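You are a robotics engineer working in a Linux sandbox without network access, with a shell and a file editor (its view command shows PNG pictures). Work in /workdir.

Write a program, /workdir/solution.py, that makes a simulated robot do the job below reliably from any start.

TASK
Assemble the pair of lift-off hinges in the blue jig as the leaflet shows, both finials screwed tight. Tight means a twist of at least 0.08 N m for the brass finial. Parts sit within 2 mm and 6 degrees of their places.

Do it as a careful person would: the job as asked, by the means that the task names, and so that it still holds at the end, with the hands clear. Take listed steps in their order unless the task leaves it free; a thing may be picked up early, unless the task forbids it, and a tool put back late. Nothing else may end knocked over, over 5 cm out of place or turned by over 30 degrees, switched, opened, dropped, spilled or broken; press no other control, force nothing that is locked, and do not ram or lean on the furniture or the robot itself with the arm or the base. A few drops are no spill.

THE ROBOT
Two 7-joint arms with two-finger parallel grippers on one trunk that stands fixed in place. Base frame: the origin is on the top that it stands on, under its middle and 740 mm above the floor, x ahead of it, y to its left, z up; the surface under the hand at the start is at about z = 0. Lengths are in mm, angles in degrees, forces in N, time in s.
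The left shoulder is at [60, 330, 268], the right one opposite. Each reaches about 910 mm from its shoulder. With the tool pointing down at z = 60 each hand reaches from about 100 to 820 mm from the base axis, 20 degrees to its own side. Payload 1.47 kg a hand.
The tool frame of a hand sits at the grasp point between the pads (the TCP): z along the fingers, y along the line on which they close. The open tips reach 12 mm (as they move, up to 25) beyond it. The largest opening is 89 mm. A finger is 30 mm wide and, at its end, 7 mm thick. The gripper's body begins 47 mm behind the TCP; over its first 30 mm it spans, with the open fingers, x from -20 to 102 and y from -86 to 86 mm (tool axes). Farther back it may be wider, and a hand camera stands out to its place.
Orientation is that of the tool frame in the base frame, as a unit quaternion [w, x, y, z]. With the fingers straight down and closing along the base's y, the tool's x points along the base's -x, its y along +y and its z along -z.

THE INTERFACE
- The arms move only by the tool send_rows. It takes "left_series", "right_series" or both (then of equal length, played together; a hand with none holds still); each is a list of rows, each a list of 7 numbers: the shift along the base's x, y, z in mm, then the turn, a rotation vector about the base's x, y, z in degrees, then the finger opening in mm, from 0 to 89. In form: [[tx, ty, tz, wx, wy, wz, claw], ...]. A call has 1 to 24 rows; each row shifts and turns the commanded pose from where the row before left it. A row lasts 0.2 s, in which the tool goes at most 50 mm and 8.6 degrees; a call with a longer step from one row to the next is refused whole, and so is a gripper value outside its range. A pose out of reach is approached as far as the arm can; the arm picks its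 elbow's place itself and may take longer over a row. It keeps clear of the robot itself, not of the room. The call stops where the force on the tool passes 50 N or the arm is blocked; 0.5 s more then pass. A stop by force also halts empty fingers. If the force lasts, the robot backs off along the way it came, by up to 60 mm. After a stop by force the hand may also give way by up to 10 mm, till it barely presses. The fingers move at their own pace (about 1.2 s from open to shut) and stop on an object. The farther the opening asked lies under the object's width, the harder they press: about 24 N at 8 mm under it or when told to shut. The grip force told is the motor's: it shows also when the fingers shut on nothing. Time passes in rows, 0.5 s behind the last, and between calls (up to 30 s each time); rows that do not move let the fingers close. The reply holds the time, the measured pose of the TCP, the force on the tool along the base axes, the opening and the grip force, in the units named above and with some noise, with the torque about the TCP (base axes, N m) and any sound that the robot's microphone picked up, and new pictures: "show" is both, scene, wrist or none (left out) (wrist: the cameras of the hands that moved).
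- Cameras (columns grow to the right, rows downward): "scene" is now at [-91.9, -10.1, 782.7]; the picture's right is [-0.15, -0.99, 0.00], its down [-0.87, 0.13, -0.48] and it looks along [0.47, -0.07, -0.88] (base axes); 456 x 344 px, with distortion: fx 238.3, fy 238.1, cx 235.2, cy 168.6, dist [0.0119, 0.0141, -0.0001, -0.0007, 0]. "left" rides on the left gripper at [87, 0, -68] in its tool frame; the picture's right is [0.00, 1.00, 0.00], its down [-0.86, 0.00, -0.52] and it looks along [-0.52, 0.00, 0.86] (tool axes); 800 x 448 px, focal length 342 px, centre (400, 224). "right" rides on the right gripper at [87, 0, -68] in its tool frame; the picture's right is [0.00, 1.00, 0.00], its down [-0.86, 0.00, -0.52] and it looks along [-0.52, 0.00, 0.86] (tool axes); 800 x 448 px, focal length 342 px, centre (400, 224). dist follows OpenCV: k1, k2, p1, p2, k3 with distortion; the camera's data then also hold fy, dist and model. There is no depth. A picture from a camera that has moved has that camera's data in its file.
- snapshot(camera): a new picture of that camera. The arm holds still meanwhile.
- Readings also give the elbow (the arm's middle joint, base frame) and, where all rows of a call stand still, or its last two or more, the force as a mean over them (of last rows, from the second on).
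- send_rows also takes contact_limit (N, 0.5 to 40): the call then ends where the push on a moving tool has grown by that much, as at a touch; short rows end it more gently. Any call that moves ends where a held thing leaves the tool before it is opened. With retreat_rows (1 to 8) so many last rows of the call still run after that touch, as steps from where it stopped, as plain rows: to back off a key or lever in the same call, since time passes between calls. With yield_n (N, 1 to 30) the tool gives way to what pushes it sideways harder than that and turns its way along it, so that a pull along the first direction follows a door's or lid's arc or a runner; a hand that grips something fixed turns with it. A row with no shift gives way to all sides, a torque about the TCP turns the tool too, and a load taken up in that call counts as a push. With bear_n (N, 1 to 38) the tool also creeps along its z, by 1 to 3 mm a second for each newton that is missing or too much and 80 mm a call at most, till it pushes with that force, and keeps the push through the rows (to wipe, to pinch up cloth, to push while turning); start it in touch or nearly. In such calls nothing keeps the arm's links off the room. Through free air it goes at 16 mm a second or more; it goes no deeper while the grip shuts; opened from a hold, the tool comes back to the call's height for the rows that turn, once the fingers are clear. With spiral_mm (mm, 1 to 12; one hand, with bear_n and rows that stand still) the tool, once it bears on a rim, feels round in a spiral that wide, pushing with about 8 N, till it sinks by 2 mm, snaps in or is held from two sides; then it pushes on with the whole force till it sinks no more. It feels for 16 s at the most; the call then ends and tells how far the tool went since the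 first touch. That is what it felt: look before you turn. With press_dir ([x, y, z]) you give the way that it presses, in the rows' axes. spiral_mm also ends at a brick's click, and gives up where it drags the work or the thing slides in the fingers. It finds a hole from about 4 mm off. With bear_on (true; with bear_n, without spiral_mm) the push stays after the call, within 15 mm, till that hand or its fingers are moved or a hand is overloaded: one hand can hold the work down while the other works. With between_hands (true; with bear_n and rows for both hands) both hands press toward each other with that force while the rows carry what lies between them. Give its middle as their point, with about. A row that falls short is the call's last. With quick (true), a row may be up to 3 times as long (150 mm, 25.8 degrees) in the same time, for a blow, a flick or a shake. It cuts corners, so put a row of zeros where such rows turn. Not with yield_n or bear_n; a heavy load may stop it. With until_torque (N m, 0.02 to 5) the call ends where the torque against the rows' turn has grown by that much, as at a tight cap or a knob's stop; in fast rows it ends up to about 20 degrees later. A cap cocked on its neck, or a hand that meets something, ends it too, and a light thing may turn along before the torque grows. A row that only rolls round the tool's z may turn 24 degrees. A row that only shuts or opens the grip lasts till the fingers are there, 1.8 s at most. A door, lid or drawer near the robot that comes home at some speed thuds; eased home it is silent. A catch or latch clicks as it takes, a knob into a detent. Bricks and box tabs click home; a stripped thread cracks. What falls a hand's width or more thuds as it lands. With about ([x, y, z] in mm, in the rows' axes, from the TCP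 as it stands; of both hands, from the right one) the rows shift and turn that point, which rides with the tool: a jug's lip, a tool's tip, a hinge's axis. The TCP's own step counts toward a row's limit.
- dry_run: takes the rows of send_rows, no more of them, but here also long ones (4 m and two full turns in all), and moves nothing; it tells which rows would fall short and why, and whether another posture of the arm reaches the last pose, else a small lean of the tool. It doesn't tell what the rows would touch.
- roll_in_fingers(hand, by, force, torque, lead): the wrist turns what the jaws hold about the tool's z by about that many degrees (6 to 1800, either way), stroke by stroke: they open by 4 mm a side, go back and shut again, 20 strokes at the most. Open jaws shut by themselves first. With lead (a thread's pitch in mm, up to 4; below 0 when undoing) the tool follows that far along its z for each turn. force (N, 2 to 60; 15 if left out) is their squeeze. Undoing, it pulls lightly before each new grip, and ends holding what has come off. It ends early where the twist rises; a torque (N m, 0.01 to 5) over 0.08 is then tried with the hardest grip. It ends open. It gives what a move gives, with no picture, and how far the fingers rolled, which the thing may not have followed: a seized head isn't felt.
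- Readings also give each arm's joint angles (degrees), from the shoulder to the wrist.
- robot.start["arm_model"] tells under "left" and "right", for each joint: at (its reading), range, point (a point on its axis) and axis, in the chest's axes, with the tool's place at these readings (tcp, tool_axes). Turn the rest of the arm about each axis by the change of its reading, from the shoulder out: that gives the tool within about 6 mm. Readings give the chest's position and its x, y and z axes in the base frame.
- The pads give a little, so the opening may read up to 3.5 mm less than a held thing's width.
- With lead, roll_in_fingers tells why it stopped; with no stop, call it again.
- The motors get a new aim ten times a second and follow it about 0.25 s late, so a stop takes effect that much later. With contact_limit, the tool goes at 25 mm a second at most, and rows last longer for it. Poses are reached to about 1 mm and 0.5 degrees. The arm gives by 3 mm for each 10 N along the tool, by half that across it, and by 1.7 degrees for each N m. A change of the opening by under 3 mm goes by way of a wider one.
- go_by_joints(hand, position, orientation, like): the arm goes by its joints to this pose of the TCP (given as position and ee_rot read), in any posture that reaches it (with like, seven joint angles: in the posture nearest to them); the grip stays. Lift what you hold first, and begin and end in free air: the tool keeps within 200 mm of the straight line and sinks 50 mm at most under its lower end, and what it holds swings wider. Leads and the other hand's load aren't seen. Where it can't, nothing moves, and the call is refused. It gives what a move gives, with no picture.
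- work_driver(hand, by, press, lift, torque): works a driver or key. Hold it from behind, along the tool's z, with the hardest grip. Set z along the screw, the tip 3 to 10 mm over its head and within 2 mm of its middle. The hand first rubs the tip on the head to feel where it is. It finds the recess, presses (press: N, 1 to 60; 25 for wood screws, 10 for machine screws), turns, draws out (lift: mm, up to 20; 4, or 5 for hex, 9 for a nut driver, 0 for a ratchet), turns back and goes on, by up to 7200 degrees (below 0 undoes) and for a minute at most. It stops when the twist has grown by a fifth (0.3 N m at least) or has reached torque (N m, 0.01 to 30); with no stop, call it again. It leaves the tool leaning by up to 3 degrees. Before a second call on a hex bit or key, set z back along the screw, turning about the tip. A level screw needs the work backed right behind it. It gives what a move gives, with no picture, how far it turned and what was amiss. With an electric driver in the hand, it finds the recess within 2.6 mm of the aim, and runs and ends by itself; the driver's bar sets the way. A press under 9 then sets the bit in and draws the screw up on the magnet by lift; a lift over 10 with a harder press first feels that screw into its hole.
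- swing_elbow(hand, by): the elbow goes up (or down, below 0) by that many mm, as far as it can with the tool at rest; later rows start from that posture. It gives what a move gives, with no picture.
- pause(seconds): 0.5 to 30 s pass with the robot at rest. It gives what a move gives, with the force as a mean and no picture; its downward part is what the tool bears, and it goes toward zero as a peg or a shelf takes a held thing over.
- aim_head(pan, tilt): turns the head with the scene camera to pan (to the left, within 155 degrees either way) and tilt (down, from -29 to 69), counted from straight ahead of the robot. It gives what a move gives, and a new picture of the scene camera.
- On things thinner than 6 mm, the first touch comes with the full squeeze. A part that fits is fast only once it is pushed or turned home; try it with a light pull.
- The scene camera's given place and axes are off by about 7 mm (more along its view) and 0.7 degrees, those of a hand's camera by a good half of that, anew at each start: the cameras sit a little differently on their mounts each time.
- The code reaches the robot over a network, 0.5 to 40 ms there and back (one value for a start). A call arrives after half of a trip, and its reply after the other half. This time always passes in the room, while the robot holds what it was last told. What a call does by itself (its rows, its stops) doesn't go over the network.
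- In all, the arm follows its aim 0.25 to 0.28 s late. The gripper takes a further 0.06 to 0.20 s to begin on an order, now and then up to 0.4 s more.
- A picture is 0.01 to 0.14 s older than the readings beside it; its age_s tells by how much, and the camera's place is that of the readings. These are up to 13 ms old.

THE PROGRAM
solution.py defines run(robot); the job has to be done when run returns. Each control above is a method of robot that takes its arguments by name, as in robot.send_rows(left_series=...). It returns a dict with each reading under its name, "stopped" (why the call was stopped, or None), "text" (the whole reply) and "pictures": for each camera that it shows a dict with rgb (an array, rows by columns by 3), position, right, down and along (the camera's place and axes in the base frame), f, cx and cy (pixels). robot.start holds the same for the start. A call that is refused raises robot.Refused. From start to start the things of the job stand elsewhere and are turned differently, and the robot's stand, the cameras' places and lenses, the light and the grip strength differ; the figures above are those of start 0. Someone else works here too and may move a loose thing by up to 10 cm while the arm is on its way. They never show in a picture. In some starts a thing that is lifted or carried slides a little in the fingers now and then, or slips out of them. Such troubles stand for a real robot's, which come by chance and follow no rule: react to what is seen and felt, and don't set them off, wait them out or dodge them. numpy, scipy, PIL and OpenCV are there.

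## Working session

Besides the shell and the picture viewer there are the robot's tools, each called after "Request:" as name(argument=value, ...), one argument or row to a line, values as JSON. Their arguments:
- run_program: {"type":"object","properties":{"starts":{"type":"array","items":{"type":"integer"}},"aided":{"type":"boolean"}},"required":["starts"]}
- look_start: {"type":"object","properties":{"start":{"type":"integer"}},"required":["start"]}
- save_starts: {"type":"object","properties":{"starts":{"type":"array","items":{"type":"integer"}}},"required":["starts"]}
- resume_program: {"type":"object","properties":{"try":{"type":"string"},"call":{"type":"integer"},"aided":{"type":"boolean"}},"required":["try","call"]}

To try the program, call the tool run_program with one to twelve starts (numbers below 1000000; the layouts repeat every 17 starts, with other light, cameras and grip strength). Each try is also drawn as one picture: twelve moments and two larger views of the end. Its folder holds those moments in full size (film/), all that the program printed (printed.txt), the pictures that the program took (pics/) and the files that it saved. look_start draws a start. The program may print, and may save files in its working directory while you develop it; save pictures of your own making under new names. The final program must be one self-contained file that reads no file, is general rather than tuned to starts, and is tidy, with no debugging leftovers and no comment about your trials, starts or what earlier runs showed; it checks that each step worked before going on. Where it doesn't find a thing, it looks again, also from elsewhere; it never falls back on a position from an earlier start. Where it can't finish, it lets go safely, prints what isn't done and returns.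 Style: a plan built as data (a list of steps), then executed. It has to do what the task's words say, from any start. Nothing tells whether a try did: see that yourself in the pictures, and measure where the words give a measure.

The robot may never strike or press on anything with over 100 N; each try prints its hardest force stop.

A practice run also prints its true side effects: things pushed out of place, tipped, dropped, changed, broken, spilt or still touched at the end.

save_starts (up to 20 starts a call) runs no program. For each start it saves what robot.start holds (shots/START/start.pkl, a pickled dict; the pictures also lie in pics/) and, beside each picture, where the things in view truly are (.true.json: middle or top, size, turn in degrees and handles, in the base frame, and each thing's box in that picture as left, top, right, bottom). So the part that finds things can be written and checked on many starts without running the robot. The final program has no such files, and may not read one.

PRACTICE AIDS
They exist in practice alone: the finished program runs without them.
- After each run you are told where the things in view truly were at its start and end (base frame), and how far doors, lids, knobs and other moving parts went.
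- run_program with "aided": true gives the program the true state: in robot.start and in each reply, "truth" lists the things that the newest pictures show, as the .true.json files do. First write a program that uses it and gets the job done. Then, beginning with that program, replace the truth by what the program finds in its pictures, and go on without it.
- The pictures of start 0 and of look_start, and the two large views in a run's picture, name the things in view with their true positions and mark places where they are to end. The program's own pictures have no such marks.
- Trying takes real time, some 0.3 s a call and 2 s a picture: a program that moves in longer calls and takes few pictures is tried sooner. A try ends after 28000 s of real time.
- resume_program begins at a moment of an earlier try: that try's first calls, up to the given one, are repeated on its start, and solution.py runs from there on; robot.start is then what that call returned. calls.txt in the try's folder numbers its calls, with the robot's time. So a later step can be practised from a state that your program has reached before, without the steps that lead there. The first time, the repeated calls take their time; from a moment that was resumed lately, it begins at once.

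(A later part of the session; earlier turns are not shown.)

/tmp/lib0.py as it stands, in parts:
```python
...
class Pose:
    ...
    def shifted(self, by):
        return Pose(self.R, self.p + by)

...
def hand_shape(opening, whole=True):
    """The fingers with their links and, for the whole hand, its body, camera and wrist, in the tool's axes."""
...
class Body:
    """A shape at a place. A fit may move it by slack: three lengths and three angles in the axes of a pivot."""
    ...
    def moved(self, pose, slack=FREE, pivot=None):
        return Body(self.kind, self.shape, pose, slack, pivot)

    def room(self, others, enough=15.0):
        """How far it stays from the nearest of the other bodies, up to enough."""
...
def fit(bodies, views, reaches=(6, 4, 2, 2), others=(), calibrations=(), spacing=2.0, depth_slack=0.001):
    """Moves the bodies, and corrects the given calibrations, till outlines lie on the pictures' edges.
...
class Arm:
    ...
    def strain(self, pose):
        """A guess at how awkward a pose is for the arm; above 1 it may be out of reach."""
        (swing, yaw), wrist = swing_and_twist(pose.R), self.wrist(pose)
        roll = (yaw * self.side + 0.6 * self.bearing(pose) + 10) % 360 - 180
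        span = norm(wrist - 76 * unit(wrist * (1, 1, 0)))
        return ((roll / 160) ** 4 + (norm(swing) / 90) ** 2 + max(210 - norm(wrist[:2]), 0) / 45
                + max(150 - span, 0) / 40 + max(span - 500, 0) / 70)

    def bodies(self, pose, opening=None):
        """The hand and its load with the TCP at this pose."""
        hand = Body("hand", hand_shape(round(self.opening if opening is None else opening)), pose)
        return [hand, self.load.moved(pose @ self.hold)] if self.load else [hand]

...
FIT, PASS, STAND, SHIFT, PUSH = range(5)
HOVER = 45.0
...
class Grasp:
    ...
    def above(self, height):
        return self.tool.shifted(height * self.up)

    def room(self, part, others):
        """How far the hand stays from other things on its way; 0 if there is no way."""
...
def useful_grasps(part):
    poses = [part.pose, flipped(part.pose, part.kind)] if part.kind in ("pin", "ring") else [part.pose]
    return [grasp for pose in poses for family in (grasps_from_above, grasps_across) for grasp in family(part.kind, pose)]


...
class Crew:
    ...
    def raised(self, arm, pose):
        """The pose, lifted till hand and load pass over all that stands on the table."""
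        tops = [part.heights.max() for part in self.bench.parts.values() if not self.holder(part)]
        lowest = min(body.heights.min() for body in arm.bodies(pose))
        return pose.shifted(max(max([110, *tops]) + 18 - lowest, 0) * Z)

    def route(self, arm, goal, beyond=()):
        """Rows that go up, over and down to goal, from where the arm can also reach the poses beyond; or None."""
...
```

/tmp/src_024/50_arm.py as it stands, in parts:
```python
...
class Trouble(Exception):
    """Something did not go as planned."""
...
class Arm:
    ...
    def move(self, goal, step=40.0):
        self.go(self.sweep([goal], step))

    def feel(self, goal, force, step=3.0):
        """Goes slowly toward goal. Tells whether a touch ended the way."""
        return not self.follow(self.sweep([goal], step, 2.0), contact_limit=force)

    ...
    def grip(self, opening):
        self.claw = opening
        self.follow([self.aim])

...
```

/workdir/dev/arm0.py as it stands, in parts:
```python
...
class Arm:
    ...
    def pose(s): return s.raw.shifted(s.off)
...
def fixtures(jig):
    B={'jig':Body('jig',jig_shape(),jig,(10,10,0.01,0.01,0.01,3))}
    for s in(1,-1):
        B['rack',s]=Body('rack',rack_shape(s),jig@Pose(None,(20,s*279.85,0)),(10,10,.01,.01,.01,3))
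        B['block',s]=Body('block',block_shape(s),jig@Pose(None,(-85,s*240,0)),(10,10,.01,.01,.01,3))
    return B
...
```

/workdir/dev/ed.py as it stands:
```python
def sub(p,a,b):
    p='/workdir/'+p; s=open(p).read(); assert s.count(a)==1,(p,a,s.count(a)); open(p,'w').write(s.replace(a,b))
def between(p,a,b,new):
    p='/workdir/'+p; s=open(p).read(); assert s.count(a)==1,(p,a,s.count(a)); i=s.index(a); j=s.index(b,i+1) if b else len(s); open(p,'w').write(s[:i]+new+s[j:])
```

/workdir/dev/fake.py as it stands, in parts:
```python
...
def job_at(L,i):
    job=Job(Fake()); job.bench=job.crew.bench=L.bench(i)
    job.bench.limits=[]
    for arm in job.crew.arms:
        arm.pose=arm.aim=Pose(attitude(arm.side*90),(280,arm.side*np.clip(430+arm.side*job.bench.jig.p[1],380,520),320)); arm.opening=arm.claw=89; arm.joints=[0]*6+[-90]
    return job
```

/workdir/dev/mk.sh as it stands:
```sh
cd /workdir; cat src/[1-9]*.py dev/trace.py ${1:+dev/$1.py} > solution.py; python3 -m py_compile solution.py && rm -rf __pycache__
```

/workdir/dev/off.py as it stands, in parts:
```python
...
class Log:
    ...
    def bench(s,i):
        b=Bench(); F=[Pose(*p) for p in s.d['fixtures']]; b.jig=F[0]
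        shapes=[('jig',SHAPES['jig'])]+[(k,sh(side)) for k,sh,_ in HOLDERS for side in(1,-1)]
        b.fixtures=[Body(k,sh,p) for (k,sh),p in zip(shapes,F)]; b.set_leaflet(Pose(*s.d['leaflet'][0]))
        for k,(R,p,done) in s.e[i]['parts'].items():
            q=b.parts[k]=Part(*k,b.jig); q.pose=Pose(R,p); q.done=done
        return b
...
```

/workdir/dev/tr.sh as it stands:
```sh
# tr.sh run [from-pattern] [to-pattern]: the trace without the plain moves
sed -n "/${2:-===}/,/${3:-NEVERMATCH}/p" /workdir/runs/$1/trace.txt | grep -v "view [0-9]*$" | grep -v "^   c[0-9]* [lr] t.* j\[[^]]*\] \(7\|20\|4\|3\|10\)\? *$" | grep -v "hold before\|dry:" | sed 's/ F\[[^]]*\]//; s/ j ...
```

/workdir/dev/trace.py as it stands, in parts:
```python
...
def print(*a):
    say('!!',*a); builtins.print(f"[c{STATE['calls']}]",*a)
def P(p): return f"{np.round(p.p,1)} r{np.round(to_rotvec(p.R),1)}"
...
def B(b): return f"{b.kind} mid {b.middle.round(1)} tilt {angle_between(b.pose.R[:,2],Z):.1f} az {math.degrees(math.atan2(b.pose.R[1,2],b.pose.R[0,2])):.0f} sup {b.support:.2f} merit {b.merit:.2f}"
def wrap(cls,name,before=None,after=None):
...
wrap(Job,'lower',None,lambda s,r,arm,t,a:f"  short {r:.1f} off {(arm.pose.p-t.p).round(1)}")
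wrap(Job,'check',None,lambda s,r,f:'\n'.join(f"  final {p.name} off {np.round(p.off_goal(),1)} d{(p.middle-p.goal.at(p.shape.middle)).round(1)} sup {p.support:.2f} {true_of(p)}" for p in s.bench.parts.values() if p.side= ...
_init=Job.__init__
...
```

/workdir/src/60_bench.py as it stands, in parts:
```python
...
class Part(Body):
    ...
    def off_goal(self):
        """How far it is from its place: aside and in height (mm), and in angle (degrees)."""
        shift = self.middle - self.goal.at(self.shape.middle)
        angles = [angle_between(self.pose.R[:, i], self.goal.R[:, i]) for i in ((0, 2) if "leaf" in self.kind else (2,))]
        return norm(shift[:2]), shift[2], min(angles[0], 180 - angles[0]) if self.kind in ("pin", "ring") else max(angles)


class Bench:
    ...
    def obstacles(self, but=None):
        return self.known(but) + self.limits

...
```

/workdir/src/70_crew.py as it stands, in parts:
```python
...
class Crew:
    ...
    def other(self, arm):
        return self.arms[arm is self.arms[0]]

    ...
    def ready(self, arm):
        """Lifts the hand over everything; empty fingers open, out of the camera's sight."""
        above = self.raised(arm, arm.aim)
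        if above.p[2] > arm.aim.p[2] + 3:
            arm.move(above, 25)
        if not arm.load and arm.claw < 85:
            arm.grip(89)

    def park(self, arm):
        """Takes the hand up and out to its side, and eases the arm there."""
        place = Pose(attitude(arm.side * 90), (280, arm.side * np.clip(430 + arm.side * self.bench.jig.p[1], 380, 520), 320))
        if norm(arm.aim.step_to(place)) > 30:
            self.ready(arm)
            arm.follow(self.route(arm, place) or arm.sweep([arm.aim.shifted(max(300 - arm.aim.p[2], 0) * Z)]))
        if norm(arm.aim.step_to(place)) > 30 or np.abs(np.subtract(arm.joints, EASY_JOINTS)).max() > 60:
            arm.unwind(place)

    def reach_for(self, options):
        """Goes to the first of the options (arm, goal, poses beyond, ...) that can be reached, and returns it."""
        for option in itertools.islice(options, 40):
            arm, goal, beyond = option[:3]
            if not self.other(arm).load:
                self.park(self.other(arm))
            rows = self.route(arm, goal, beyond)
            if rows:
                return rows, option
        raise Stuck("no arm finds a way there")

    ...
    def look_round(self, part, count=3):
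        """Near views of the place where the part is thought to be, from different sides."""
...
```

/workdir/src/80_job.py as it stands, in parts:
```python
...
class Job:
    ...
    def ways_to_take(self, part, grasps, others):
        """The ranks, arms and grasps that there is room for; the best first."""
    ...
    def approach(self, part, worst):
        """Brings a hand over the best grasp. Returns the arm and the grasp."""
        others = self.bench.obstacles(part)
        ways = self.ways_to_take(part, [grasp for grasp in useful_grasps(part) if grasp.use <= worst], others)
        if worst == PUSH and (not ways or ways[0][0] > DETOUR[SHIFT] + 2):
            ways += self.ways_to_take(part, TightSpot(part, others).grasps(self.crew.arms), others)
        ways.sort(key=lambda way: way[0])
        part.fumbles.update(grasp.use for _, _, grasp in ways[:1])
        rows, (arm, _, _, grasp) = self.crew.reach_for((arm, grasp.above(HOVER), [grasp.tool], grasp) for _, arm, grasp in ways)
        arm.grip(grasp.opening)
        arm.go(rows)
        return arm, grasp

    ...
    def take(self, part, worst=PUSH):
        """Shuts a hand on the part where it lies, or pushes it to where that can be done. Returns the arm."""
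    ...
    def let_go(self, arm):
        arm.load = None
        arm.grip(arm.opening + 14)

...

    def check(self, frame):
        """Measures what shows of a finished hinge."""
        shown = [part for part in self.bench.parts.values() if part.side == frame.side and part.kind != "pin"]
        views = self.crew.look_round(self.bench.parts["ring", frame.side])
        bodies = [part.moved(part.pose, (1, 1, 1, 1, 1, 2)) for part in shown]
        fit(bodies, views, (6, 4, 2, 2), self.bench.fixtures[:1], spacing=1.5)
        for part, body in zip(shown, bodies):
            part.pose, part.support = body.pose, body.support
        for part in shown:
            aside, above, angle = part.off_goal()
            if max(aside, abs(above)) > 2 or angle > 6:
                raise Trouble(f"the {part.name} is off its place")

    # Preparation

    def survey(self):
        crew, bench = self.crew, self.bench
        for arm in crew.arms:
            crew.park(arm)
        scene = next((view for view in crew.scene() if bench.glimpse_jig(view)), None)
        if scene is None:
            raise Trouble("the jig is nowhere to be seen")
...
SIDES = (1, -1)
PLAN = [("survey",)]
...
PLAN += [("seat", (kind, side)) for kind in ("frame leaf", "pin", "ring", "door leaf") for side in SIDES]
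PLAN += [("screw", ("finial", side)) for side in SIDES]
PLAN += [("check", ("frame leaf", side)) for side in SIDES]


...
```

```bash
cd /workdir && f(){ sed "s/{'stops so far.*//" runs/$1/trace.txt | sed -n "$2" | sed 's/ F\[[^]]*\]//; s/  */ /g' | grep -v "view [0-9]*$" | uniq -c | cut -c5-190; }; f 027_start10 66,92p; echo; f 027_start10 745,772p; echo; f 027_start2 135,172p
```

```text
  1  clasp left use 0 cost 0.00 hold [ 0. 0. 34.] r[ 0. 180. 0.]
  1  c55 l t84.4 n1 p[181.9 13.3 34.7] y165 l0 e[0.8 0.5 0.7] w16.9 j[39, 0, 30, 156, 1, 24, 53] 
  1  hold before [-0.7 0. 34.7] r[ -0. 179.8 0. ]
  1  hold after [-0.9 0. 34.7] r[ -0. 179.8 -0. ] [14] sup 0.83 mid [181.1 13.3 13.2] tilt 0.4 | true [181.0, 13.0, 13.0] yaw 1.0 tilt 1 (0.0s)
  1  c57 l t86.4 n7 p[183.2 13.2 71.5] y165 l0 e[2.1 0.4 2.5] w16.9 j[40, -8, 30, 155, 8, 33, 48] 20 
  1 - set_down
  1  c59 l t91.3 n18 p[103. -69.8 61.1] y75 l0 e[-1.7 1.2 1.4] w16.9 j[58, 5, 25, 143, -4, 32, -18] 
  1  c60 l t92.9 n5 p[105.2 -69.8 42.2] y75 l0 e[0.5 1.2 1.5] w16.9 j[58, 9, 24, 143, -7, 29, -16] 3 
  1  c61 l t95.3 n16 p[105.6 -71. 34.7] y75 l0 e[ 0.9 0. 10. ] w16.9 j[59, 10, 24, 143, -8, 28, -15] 2.5 TOUCH 
  1  c62 l t96.4 n1 p[105.6 -71. 34.7] y75 l0 e[0. 0. 0.] w30.9 j[59, 10, 24, 143, -8, 28, -15] 
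  1  c63 l t98.4 n7 p[104.3 -71.4 69.4] y75 l0 e[-1.3 -0.4 -0.3] w30.9 j[58, 4, 26, 142, -3, 34, -19] 7 
  1 - find left finial
  1 !! make_room: no arm finds a way there
  1  c64 l t100.2 n4 p[103.8 -70.3 151.6] y75 l0 e[-1.8 0.7 -1.1] w30.9 j[57, -8, 26, 138, 5, 49, -25] 
  1  c65 l t102.0 n1 p[103.7 -70.7 151.9] y75 l0 e[-1.9 0.3 -0.8] w88.8 j[57, -8, 26, 138, 5, 49, -25] 
  1  c67 l t106.8 n21 p[279.6 462.4 319.5] y90 l0 e[-0.4 2.7 -0.5] w88.8 j[26, -58, -33, 136, -27, 96, -87] 
  1 - find left finial
  1  c69 r t110.2 n13 p[105.3 -92. 98.4] y90 l0 e[-0.4 0.5 -1.6] w88.7 j[50, -41, 35, 170, 30, 50, -33] 
  1  c73 r t117.6 n30 p[103.5 -73.1 99.5] y180 l15 e[-1. -2.9 -0.5] w88.7 j[29, -34, 44, 162, 44, 59, 38] 
  1  c76 r t121.0 n12 p[108.1 -73.4 98.6] y240 l15 e[ 3. -4.2 -1.4] w88.7 j[40, -47, 41, 173, 56, 49, 94] 
  1  judge [16, 17, 15] finial mid [105.6 -70.6 13.3] tilt 0.2 az -30 sup 0.68 merit 0.64 moved [-0.2 -0.3 0.1]
  1  spot [105. -71. 13.] [16, 17, 15] finial mid [105.6 -70.6 13.3] tilt 0.0 az -109 sup 0.67 merit 0.64
  1  recognise True finial mid [105.6 -70.6 13.3] tilt 0.2 az -30 | true [106.0, -70.0, 13.0] yaw -89.0 tilt 0 (1.3s)

  1  c612 r t912.1 n7 p[106.4 -70.3 68.6] y105 l0 e[0.5 0.5 0.2] w16.8 j[39, -31, 49, 168, 37, 40, -22] 20 
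  1 - carry_to_station
  1  c614 r t914.9 n11 p[281. 96.5 172.9] y90 l0 e[ 1.1 -0.5 0.7] w16.8 j[19, 8, 45, 120, -7, 55, -22] 
  1  drift finial 121 120 0.41
  1  hold before [-1.3 0. 33.2] r[ -0. -179.9 0. ]
  1  hold after [-1.5 0.1 33.2] r[ -0. -179.9 0. ] [121] sup 0.70 mid [281.1 94.9 153. ] tilt 0.1 | true [281.0, 96.0, 153.0] yaw -74.0 tilt 0 (0.0s)
  1  hinge aside [0.6 0.2 0. ] (0.0s)
  1  c616 r t916.2 n3 p[281.3 98.4 159.7] y90 l0 e[0.9 0.9 0.5] w16.8 j[20, 10, 44, 120, -8, 53, -21] 7 
  1  c617 r t917.3 n3 p[281.4 97.1 148.4] y90 l0 e[ 1. -0.4 -0.8] w16.8 j[20, 10, 44, 121, -9, 51, -20] 7 
  1  c618 r t918.1 n1 p[280.7 96.7 145.3] y90 l0 e[ 0.3 -0.8 0.1] w16.8 j[20, 11, 44, 122, -10, 51, -20] 7 
  1  c619 r t920.1 n12 p[280.4 97.3 142.2] y90 l0 e[-0. -0.2 8. ] w16.8 j[20, 11, 44, 122, -10, 50, -20] 5 TOUCH 
  1  short 4.0 off [0.6 0. 4. ] (0.0s)
  1  roll 620 {'stopped': None, 'time': 959.6, 'stops so far': '1, the hardest at 50 N', 'fingers rolled': 720.0, 'strokes': 5} [279.6, 96.8, 140.2]
  1  roll 621 {'stopped': 'the twist at the wrist rose to the torque asked for', 'time': 1005.1, 'stops so far': '1, the hardest at 50 N', 'fingers rolled': 497.0, 'strokes': 5} [278.6, 
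  1  c622 r t1006.2 n3 p[277.4 98.9 183.1] y219 l1 e[-1.2 0.6 -0.2] w25.6 j[41, 6, 24, 118, -4, 57, 105] 
  1 - find left finial
  1 !! screw: no arm finds a way there
  1  c623 r t1008.6 n1 p[277.4 99.1 182.8] y219 l1 e[-1.2 0.8 -0.5] w88.8 j[41, 6, 24, 118, -4, 57, 105] 
  1  c625 r t1013.0 n19 p[ 281.4 -400.3 320.2] y90 l0 e[ 1.4 -0. 0.2] w88.8 j[46, -66, -32, 138, -30, 103, -66] 
  1 - find left finial
  1  c627 l t1016.6 n14 p[226.5 97.9 166.8] y180 l20 e[-2. 2.2 1.8] w88.7 j[18, -60, 51, 165, 34, 54, 36] 
  1  c630 l t1020.0 n14 p[280.4 82.4 230.8] y90 l15 e[-0.1 1.6 0.8] w88.7 j[17, -21, 34, 133, 2, 76, -43] 
  1  c633 l t1023.5 n14 p[294.7 96.1 231. ] y180 l15 e[-0.7 0.4 1. ] w88.7 j[0, -21, 35, 132, 20, 80, 25] 
  1  hinge aside [0.5 0.8 0. ] (0.2s)

  1 - find right finial
  1  c118 r t220.4 n4 p[191.7 -30.1 157.5] y146 l30 e[-1.1 -2. 0.4] w30.6 j[72, -38, 0, 171, -39, 28, 69] 
  1  c119 r t222.1 n1 p[191.9 -30. 157.2] y146 l30 e[-0.9 -1.9 0.1] w88.9 j[72, -38, 0, 170, -39, 28, 69] 
  1  c121 r t224.9 n10 p[204.8 -22.5 100.5] y120 l15 e[ 0.4 -1.4 0.5] w88.9 j[90, -2, -26, 140, 1, 57, 4] 
  1  c124 r t228.8 n16 p[203.2 -19.7 100.6] y210 l15 e[-0.5 -1.1 0.6] w88.9 j[82, -12, -24, 153, 16, 40, 75] 
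  1  c128 r t235.4 n27 p[206.9 -20.9 99.1] y30 l15 e[ 0. -0.5 -0.9] w88.9 j[103, -10, -32, 150, -29, 46, -57] 
  1  judge [24, 22, 23] finial mid [204.4 -19.9 13.2] tilt 0.1 az -27 sup 0.78 merit 0.75 moved [-0.9 -0.5 -0.9]
  1  spot [204. -20. 13.] [24, 22, 23] finial mid [204.4 -20. 13.2] tilt 0.0 az 93 sup 0.77 merit 0.75
  1  recognise True finial mid [204.4 -19.9 13.2] tilt 0.1 az -27 | true [204.0, -20.0, 13.0] yaw -109.0 tilt 0 (1.4s)
  1 === make_room ['left door leaf'] c129 real 240
  1 - take
  1  c130 r t239.2 n2 p[206.3 -21.8 143. ] y30 l15 e[-0.6 -1.4 -0.6] w88.9 j[105, -18, -32, 147, -29, 56, -57] 
  1  c132 r t242.8 n15 p[ 277.5 -501. 319.9] y90 l0 e[-2.5 -0.8 -0.1] w88.9 j[56, -80, -40, 130, -46, 118, -68] 
  1 !! make_room: no arm finds a way there
  1 - find left door leaf
  1  c134 l t246.8 n13 p[117.8 79.6 100.8] y90 l0 e[-0.5 1. 0.8] w88.8 j[54, -34, 26, 168, 21, 46, -28] 
  1  c137 l t251.5 n20 p[123.1 61.3 100.1] y210 l15 e[ 0.8 -0.5 0.1] w88.8 j[31, -34, 40, 165, 48, 52, 62] 
  1  c140 l t254.6 n12 p[122.8 56.1 100.6] y150 l15 e[ 0.5 -1. 0.6] w88.8 j[35, -19, 36, 154, 25, 56, 22] 
  1  judge [26, 27, 25] door leaf mid [118.2 60.2 5.1] tilt 89.8 az 90 sup 0.78 merit 0.76 moved [-0.1 0.7 -0.5]
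  1  spot [120. 66. 16.] [26, 27, 25] door leaf mid [118.2 60.2 5.1] tilt 89.8 az 90 sup 0.78 merit 0.76
  1  recognise True door leaf mid [118.2 60.2 5.1] tilt 89.8 az 90 | true [118.0, 60.0, 5.0] yaw -179.0 tilt 90 (1.5s)
  1 - take
  1  c142 l t257.6 n2 p[122.3 56.1 143.6] y150 l15 e[-0. -1. -0.] w88.8 j[36, -26, 33, 151, 24, 66, 22] 
  1  c144 l t260.8 n13 p[280.1 381.4 321.6] y90 l0 e[0.1 1.4 1.6] w88.8 j[35, -60, -26, 140, -22, 97, -71] 
  1 !! make_room: no arm finds a way there
  1  c146 l t263.1 n6 p[291.7 293.3 280.2] y90 l25 e[ 1.6 -1.7 0.2] w88.8 j[39, -66, -37, 150, -10, 81, -70] 
  1  c149 l t265.5 n9 p[334.8 76.5 174.7] y50 l12 e[-0.7 -1.7 -0.3] w88.8 j[80, -19, -42, 141, -1, 53, -90] 
  1  c152 l t268.8 n13 p[286.4 173.5 169.8] y135 l10 e[ 0. -0.1 -0.2] w88.8 j[45, -48, -13, 167, -10, 50, -4] 
  1  c155 l t271.1 n8 p[241.2 128.8 279.6] y180 l15 e[-0.6 -1. -0.4] w88.8 j[38, -53, 15, 152, 1, 70, 48] 
```

```bash
cd /workdir && cat dev/fake.py; sed -n 1,200p dev/off.py
```

```text
from off import *
class Fake:
    Refused=ValueError
    def __init__(s):
        s.start=pickle.load(open('/workdir/shots/0/start.pkl','rb'))
    def dry_run(s,**k): return dict(text='every row is in reach')
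def job_at(L,i):
    job=Job(Fake()); job.bench=job.crew.bench=L.bench(i)
    job.bench.limits=[]
    for arm in job.crew.arms:
        arm.pose=arm.aim=Pose(attitude(arm.side*90),(280,arm.side*np.clip(430+arm.side*job.bench.jig.p[1],380,520),320)); arm.opening=arm.claw=89; arm.joints=[0]*6+[-90]
    return job
import os,sys,pickle,time,glob
os.system(f'cd /workdir; cat src/[1-9]*.py > /tmp/lib{os.getpid()}.tmp; mv /tmp/lib{os.getpid()}.tmp /tmp/lib0.py'); sys.path.insert(0,'/tmp'); sys.dont_write_bytecode=True
from lib0 import *
np.set_printoptions(suppress=True, precision=2, linewidth=200)
class Log:
    def __init__(s,run):
        s.d=pickle.load(open(f'/workdir/runs/{run}/log.pkl','rb')); s.cals={}; s.cache={}; s.e=s.d['views']
    def view(s,i):
        if i not in s.cache:
            e=s.e[i]; c=s.cals.setdefault(e['cam'],Calibration()); c.shift=e['shift']; c.mount=e['mount']
            s.cache[i]=View(dict(e['pic'],rgb=cv2.imdecode(e['png'],1)),c,e['opening']); s.cache[i].index=i
        return s.cache[i]
    def views(s,*I): return [s.view(i) for i in I]
    def bench(s,i):
        b=Bench(); F=[Pose(*p) for p in s.d['fixtures']]; b.jig=F[0]
        shapes=[('jig',SHAPES['jig'])]+[(k,sh(side)) for k,sh,_ in HOLDERS for side in(1,-1)]
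        b.fixtures=[Body(k,sh,p) for (k,sh),p in zip(shapes,F)]; b.set_leaflet(Pose(*s.d['leaflet'][0]))
        for k,(R,p,done) in s.e[i]['parts'].items():
            q=b.parts[k]=Part(*k,b.jig); q.pose=Pose(R,p); q.done=done
        return b
    def arms(s,i):
        return [(Pose(R,p),w,l and (l[0],l[1],Pose(l[2],l[3]),l[4])) for R,p,w,l in s.e[i]['arms']]
def B(b): return f"{b.kind} mid {b.middle.round(1)} tilt {angle_between(b.pose.R[:,2],Z):.1f} az {math.degrees(math.atan2(b.pose.R[1,2],b.pose.R[0,2])):.0f} sup {b.support:.2f} merit {b.merit:.2f}"
def P(p): return f"{np.round(p.p,1)} r{np.round(to_rotvec(p.R),1)}"
def draw(v,bodies,scale=1,im=None,col=(0,255,0),others=()):
    if im is None: im=cv2.resize(np.ascontiguousarray((255*(v.rgb[...,::-1]/255.)**0.7).astype(np.uint8)),None,fx=scale,fy=scale,interpolation=cv2.INTER_CUBIC)
    for b in bodies:
        p,_=b.shape.outline(b.pose.local(v.camera.p),1.5); p=b.pose.at(p); p=p[v.sees(p,[*bodies,*others])]
        for q in (v.project(p)+.5)*scale: im[int(q[1]),int(q[0])]=col
    return im
def crop(v,bodies,size=160,scale=2,at=None,others=()):
    im=draw(v,bodies,scale,others=others); c=v.project(bodies[0].middle if at is None else at)*scale
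    return cv2.getRectSubPix(im,(size*scale,size*scale),(float(int(c[0])),float(int(c[1]))))
def mosaic(ims,out='/tmp/m.png',cols=4):
    h=max(i.shape[0] for i in ims); w=max(i.shape[1] for i in ims); rows=-(-len(ims)//cols)
    o=np.zeros((rows*(h+2),cols*(w+2),3),np.uint8)
    for k,i in enumerate(ims): o[k//cols*(h+2):k//cols*(h+2)+i.shape[0],k%cols*(w+2):k%cols*(w+2)+i.shape[1]]=i
    cv2.imwrite(out,o)
def plan_view(bodies,centre,half=110,scale=3,extra=()):
    im=np.full((2*half*scale,2*half*scale,3),255,np.uint8)
    def px(p): return ((np.c_[centre[1]-p[:,1],centre[0]-p[:,0]]+half)*scale).astype(int)
    for b,col in [(b,None) for b in bodies]+list(extra):
        sh=b.shape
        if col is None:
            for lo,hi in sh.boxes:
                c=b.pose.at([(x,y,z) for x in(lo[0],hi[0]) for y in(lo[1],hi[1]) for z in(lo[2],hi[2])]); g=int(max(230-c[:,2].max()*4,60))
                h=cv2.convexHull(px(c)); cv2.fillConvexPoly(im,h,(g,g,g)); cv2.polylines(im,[h],True,(0,0,0))
        if col is not None or sh.rods:
            p=b.pose.at(sh.probes); p=p[p[:,2]<(45 if b.kind=='hand' else 400)]
            for q in px(p): cv2.circle(im,tuple(map(int,q)),1,col or (0,0,0),-1)
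    return im
```

```bash
cd /workdir/dev && cat > h1.py <<'E'
from fake import *
L=Log('027_start2'); job=job_at(L,28); 
part=job.bench.parts['door leaf',1]; print(B(part))
others=job.bench.obstacles(part)
ways=job.ways_to_take(part,useful_grasps(part),others)
for r,arm,g in ways[:8]:
    e=job.crew.raised(arm,g.above(HOVER))
    print(round(r,1),arm.name,g.use,P(g.tool),'strain',round(arm.strain(g.tool),2),'room end',job.crew.room(arm,e),[ (b.kind,round(arm.bodies(e)[0].room([b]),1)) for b in others if arm.bodies(e)[0].room([b])<15], job.crew.route(arm,g.above(HOVER),[g.tool]) is not None)
E
python3 h1.py
```

```text
door leaf mid [118.2  60.2   5.1] tilt 89.8 az 90 sup 0.00 merit 0.00
6.2 left 1 [110.3  43.   24.2] r[-127.5  126.8    0.2] strain 0.0 room end -7.838427354429818 [('robot', np.float64(-7.8))] False
7.1 right 1 [110.3  43.   24.2] r[-127.5  126.8    0.2] strain 0.75 room end -7.838427354429818 [('robot', np.float64(-7.8))] False
7.6 left 1 [110.4  34.9  27.2] r[ 119.7 -119.1   15.6] strain 0.03 room end -6.055605365017335 [('robot', np.float64(-6.1))] False
8.8 right 1 [110.4  34.9  27.2] r[ 119.7 -119.1   15.6] strain 0.79 room end -6.055605365017335 [('robot', np.float64(-6.1))] False
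```

```bash
cd /workdir && sed "s/{'stops so far.*//" runs/027_start10/trace.txt | sed -n '604,700p' | grep "^   c[0-9]* l " | awk '{$1=$1};1' | sed 's/ F\[[^]]*\]//; s/ j\[[^]]*\]//' | cut -c1-150 | head -32; grep -n "opening=None\|bodies(" src/*.py | cut -c1-140
```

```text
c488 l t721.1 n4 p[267. -5.6 153.7] y132 l13 e[-0.7 3.8 -3. ] w34.3
c489 l t723.0 n1 p[267.3 -5.6 153.7] y132 l13 e[-0.4 3.8 -3. ] w88.7
c491 l t726.2 n13 p[240.9 402. 278.4] y91 l25 e[ 0.8 7. -1.6] w88.7
c494 l t728.7 n9 p[285.2 184.8 172.8] y50 l12 e[-0.2 6.7 -2.2] w88.7
c497 l t731.9 n13 p[289.6 277.5 166.3] y136 l10 e[ 1.6 4. -3.7] w88.7
c500 l t734.1 n8 p[269.6 237.5 276.5] y181 l15 e[-1.1 7.7 -3.5] w88.7
c503 l t736.2 n7 p[210. 84.3 255.8] y215 l15 e[-2.7 6.6 -4.2] w88.7
c506 l t738.4 n8 p[246.2 294. 184.6] y255 l20 e[-2.1 8.5 -5.4] w88.7 the left arm fell short of its aim
c509 l t743.7 n23 p[281.8 455.7 322.2] y90 l0 e[ 1.8 -4. 2.2] w88.7
c531 l t794.2 n1 p[281.8 455.6 322.2] y90 l0 e[ 1.8 -4.1 2.2] w62.1
c532 l t798.1 n16 p[199.4 4.1 73.4] y39 l5 e[-1.1 -1.6 4.1] w62.1
c534 l t800.1 n6 p[200.6 1.8 42.6] y39 l5 e[ 0.2 -3.3 0.3] w62.1 7
c535 l t801.3 n3 p[203. 4.5 30.6] y39 l5 e[ 2.6 -0.6 0.3] w62.1 7
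c536 l t803.5 n7 p[202.4 4.3 22. ] y39 l5 e[ 2. -0.8 1.7] w62.1 6 TOUCH
c537 l t804.3 n1 p[202.2 4.3 23. ] y39 l5 e[-0.2 0. -0.6] w62.1
c538 l t806.1 n1 p[201.6 4.5 24.3] y39 l5 e[-0.8 0.2 0.7] w48.9
c539 l t808.0 n7 p[201.7 5.6 58.5] y39 l5 e[-0.7 1.3 -0.1] w48.9 20
c541 l t813.2 n18 p[126.5 43.4 55.4] y128 l12 e[-1.5 0.5 0.6] w48.9
c542 l t814.8 n5 p[127. 43.3 37.4] y128 l12 e[-1. 0.4 1.6] w48.9 3
c543 l t817.2 n16 p[128. 42. 29.7] y128 l12 e[ 0. -0.9 9.9] w48.9 2.5 TOUCH
c544 l t818.3 n1 p[128. 42. 29.6] y128 l12 e[ 0. 0. -0.1] w63.1
c545 l t820.2 n7 p[127.5 43. 66.1] y128 l12 e[-0.5 1. 1.4] w63.1 7
c546 l t821.6 n4 p[128.8 45.2 158.3] y128 l12 e[0.8 3.2 1.3] w63.1
c547 l t823.1 n1 p[128.9 45. 158.5] y128 l12 e[0.9 3. 1.5] w88.7
c549 l t825.1 n6 p[126.6 87.9 101.7] y120 l15 e[0.7 1.9 1.7] w88.7
c552 l t829.0 n16 p[121.5 76.8 99.5] y210 l15 e[-1.4 2.1 -0.5] w88.7
c556 l t835.6 n27 p[150.1 93.2 98.2] y30 l0 e[-2.5 1.3 -1.8] w88.7
c559 l t839.0 n1 p[150.2 93.2 98.1] y30 l0 e[-2.4 1.3 -1.9] w43.2
c561 l t846.2 n29 p[133.8 98.4 70.3] y225 l0 e[-1.7 2. 0.9] w43.2
c563 l t848.4 n6 p[134. 97.8 41.4] y225 l0 e[-1.7 1.8 -1. ] w43.2 7
c564 l t849.5 n3 p[135.1 96.1 30.2] y225 l0 e[-0.6 0.1 -0.2] w43.2 7
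c565 l t851.4 n7 p[135.2 95.4 23.8] y224 l0 e[-0.5 -0.6 3.4] w43.2 6 TOUCH
src/30_vision.py:19:    def __init__(self, picture, calibration, opening=None):
src/50_arm.py:63:    def bodies(self, pose, opening=None):
src/70_crew.py:34:        others = self.bench.obstacles(arm.load) + self.other(arm).bodies(self.other(arm).pose)[:1]
src/70_crew.py:35:        return min(body.room(others, enough) for body in arm.bodies(pose))
src/70_crew.py:40:        lowest = min(body.heights.min() for body in arm.bodies(pose))
src/70_crew.py:126:        screens = [body for body in self.bench.known(part) if body.gap(part.middle) < 120] + holder.bodies(holder.pose)[:
src/80_job.py:156:            if self.crew.room(giver, tool) >= 15 and hand.room(giver.bodies(tool)[:1] + self.bench.obstacles(part)) >= 12:
src/80_job.py:202:        return part.moved(resting.pose.shifted(-min(body.heights.min() for body in arm.bodies(resting.pose @ arm.hold.inv(
src/80_job.py:261:        tools = [tool for tool in self.station_poses(arm, part, arm.hold) if arm.bodies(tool.shifted(Z))[0].room(others) >
src/80_job.py:271:        aside = self.bench.measure_hinge(part.side, views, [part, *arm.bodies(arm.pose)[:1]])
```

```bash
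cd /workdir && grep "final\|=== check\|=== screw\|roll \|short" runs/027_start2/trace.txt | sed "s/'stops so far.*,//; s/([0-9.]*s)//" | tail -32 | cut -c1-190
```

```text
  short 0.5 off [ 0.9 -0.1  0.5] 
  short 0.3 off [ 0.4 -0.1  0.3] 
  short -0.2 off [-0.4 -0.3 -0.2] 
  short -0.4 off [ 0.4 -0.6 -0.4] 
  short -0.4 off [-0.3 -0.2 -0.4] 
  short -0.2 off [-0.   0.3 -0.2] 
  short 0.1 off [-0.5  0.3  0.1] 
  short 0.3 off [ 0.1 -0.2  0.3] 
=== screw ['left finial'] c447 real 586
  short 4.6 off [1.6 1.  4.6] 
   roll 498 {'stopped': None, 'time': 799.9, 'fingers rolled': 720.0, 'strokes': 6} [330.0, -3.0, 140.3]
   roll 499 {'stopped': 'the twist at the wrist rose to the torque asked for', 'time': 845.8, 'fingers rolled': 524.0, 'strokes': 6} [331.0, -4.2, 138.5]
=== screw ['right finial'] c510 real 721
  short 4.8 off [0.4 0.  4.8] 
   roll 614 {'stopped': None, 'time': 1077.0, 'fingers rolled': 720.0, 'strokes': 5} [329.8, -135.0, 141.0]
   roll 615 {'stopped': 'the twist at the wrist rose to the torque asked for', 'time': 1122.2, 'fingers rolled': 520.0, 'strokes': 5} [330.7, -134.3, 139.9]
=== check ['left frame leaf'] c626 real 946
  final left frame leaf off [0.6 0.2 0.5] d[0.4 0.5 0.2] sup 0.71 | true [330.0, 17.0, 60.0] yaw 90.0 tilt 0
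  final left ring off [0.8 0.8 0.2] d[0.3 0.7 0.8] sup 0.72 | true [330.0, -3.0, 60.0] yaw 179.0 tilt 0
  final left door leaf off [0.9 0.2 1. ] d[0.1 0.9 0.2] sup 0.67 | true [330.0, -19.0, 60.0] yaw -89.0 tilt 0
  final left finial off [1.  0.3 0.5] d[0.1 1.  0.3] sup 0.77 | true [330.0, -3.0, 118.0] yaw -133.0 tilt 0 
=== check ['right frame leaf'] c635 real 953
  final right frame leaf off [0.3 0.1 0.4] d[0.  0.3 0.1] sup 0.72 | true [330.0, -157.0, 60.0] yaw -90.0 tilt 0
  final right ring off [ 0.4 -0.1  0.1] d[ 0.4  0.2 -0.1] sup 0.75 | true [330.0, -136.0, 60.0] yaw -42.0 tilt 0
  final right door leaf off [0.8 0.4 0.6] d[0.8 0.1 0.4] sup 0.78 | true [331.0, -120.0, 60.0] yaw 91.0 tilt 1
  final right finial off [1.9 0.6 0.5] d[1.8 0.4 0.6] sup 0.72 | true [332.0, -136.0, 118.0] yaw -155.0 tilt 1 
```

```bash
cd /workdir && cat dev/x2.py; ls dev; sed -n '620,640p' runs/027_start2/calls.txt | cut -c1-120
```

```text
def run(robot):
    robot=Spy(robot); job=Job(robot)
    R=min(job.crew.arms,key=lambda a:a.pose.p[2])
    def truth(kind,p):
        R.look(); say([(t['centre'],t['yaw'],t['tilt']) for t in STATE['truth'] if kind in t['name'] and norm(vec(*t['centre'])-p)<90], R.last[R.name+'_wrist_force'], R.pose.p)
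    def drag(top,yaw,d,kind,force):
        R.move(Pose(attitude(yaw*R.side),top+70*Z)); R.grip(0); truth(kind,top)
        R.feel(R.aim.shifted(-35*Z),3,5); R.feel(R.aim.shifted(-25*Z),3,1.5)
        R.follow(R.sweep([R.aim.shifted(d)],2.5),bear_n=force); say(R.last['text'][:300]); R.aim=R.pose
        R.move(R.aim.shifted(60*Z),15); R.grip(60); truth(kind,top)
    if R.name=='right':
        drag(vec(214,16,6),100,vec(-20,0,0),'door',3)
        drag(vec(200,16,6),100,vec(-20,0,0),'door',8)
    else:
        drag(vec(292,50,16),180,vec(-22,0,0),'ring',3)
    savelog()
arm0.py
base.py
cal1.py
common.py
crop.py
d1.py
d2.py
dims.py
e1.py
e10.py
e11.py
e12.py
e13.py
e2.py
e3.py
e4.py
e5.py
e6.py
e7.py
e8.py
e9.py
ed.py
f1.py
f2.py
f3.py
f4.py
f5.py
fake.py
g1.py
g2.py
g3.py
g4.py
g5.py
g6.py
g6.sh
g7.py
g8.py
h1.py
mk.sh
off.py
p1.py
p2.py
rect.py
s1.py
sfm.py
tr.sh
trace.py
x1.py
x2.py
zoom.py
620 1128.7 s snapshot
621 1128.8 s dry_run
622 1133.0 s send_rows
623 1133.0 s snapshot
624 1133.1 s dry_run
625 1136.4 s send_rows
626 1136.5 s snapshot
627 1137.8 s dry_run
628 1139.5 s send_rows
629 1139.6 s snapshot
630 1139.7 s dry_run
631 1143.0 s send_rows
632 1143.1 s snapshot
633 1143.2 s dry_run
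634 1146.5 s send_rows
635 1146.6 s snapshot
636 1147.0 s dry_run
637 1152.3 s send_rows
638 1153.1 s send_rows
639 1153.1 s snapshot
640 1153.3 s dry_run
```

```bash
cd /workdir && python3 - <<'E'
import sys; sys.path.insert(0,'/workdir/dev')
from ed import *
sub('src/50_arm.py','''    def bodies(self, pose, opening=None):
        """The hand and its load with the TCP at this pose."""
        hand = Body("hand", hand_shape(round(self.opening if opening is None else opening)), pose)''','''    def bodies(self, pose):
        """The hand and its load with the TCP at this pose."""
        hand = Body("hand", hand_shape(round(self.opening if self.load else self.claw)), pose)''')
sub('src/70_crew.py','''    def reach_for(self, options):
        """Goes to the first of the options (arm, goal, poses beyond, ...) that can be reached, and returns it."""
        for option in itertools.islice(options, 40):
            arm, goal, beyond = option[:3]
            if not self.other(arm).load:
                self.park(self.other(arm))
''','''    def make_way_for(self, arm):
        if not self.other(arm).load:
            self.park(self.other(arm))

    def reach_for(self, options):
        """The rows to the first of the options (arm, goal, poses beyond, ...) that can be reached, and that option."""
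        for option in itertools.islice(options, 40):
            arm, goal, beyond = option[:3]
            self.make_way_for(arm)
''')
sub('src/70_crew.py','''        self.ready(arm)
        options, views = [], []
''','''        self.make_way_for(arm)
        self.ready(arm)
        options, views = [], []
''')
sub('src/80_job.py','''        rows, (arm, _, _, grasp) = self.crew.reach_for((arm, grasp.above(HOVER), [grasp.tool], grasp) for _, arm, grasp in ways)
        arm.grip(grasp.opening)
''','''
        def options():
            for _, arm, grasp in ways:
                arm.claw = grasp.opening
                yield arm, grasp.above(HOVER), [grasp.tool], grasp

        rows, (arm, _, _, grasp) = self.crew.reach_for(options())
        arm.grip(grasp.opening)
''')
between('src/80_job.py','    def check(self, frame):','    # Preparation','''    def inspect(self, side):
        """Measures the parts that show of a finished hinge, and returns them."""
        shown = [part for part in self.bench.parts.values() if part.side == side and part.kind != "pin"]
        views = self.crew.look_round(self.bench.parts["ring", side])
        bodies = [part.moved(part.pose, (1, 1, 1, 1, 1, 2)) for part in shown]
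        fit(bodies, views, (6, 4, 2, 2), self.bench.fixtures[:1], spacing=1.5)
        for part, body in zip(shown, bodies):
            part.pose, part.support = body.pose, body.support
        return shown

    def nudge(self, finial):
        """Takes a hinge by its finial to the middle of the play that it has."""
        arm = self.take(finial, FIT)
        arm.load, target = None, arm.pose.p + finial.goal.p - finial.pose.p
        for _ in range(2):
            arm.feel(arm.aim.shifted((target - arm.pose.p) * (1, 1, 0)), 5, 1)
        self.let_go(arm)
        arm.move(arm.aim.shifted(45 * Z), 15)

    def check(self, finial):
        for allowed in (1.1, 1.4, math.inf):
            shown = self.inspect(finial.side)
            if finial.off_goal()[0] < allowed:
                break
            self.nudge(finial)
        for part in shown:
            aside, above, angle = part.off_goal()
            if max(aside, abs(above)) > 2 or angle > 6:
                raise Trouble(f"the {part.name} is off its place")

''')
sub('src/80_job.py','''PLAN += [("screw", ("finial", side)) for side in SIDES]
PLAN += [("check", ("frame leaf", side)) for side in SIDES]
''','''PLAN += [(step, ("finial", side)) for step in ("screw", "check") for side in SIDES]
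''')
sub('dev/trace.py',"""wrap(Job,'check',None,lambda s,r,f:""","""wrap(Job,'nudge',lambda s,f:'- nudge')
wrap(Job,'inspect',None,lambda s,r,side:""")
sub('dev/trace.py',"p.side==f.side and","p.side==side and")
E
sed -n '/def check(self, finial)/,/def survey/p' src/80_job.py | head -20; sh dev/mk.sh
```

```text
    def check(self, finial):
        for allowed in (1.1, 1.4, math.inf):
            shown = self.inspect(finial.side)
            if finial.off_goal()[0] < allowed:
                break
            self.nudge(finial)
        for part in shown:
            aside, above, angle = part.off_goal()
            if max(aside, abs(above)) > 2 or angle > 6:
                raise Trouble(f"the {part.name} is off its place")

    # Preparation

    def survey(self):
```

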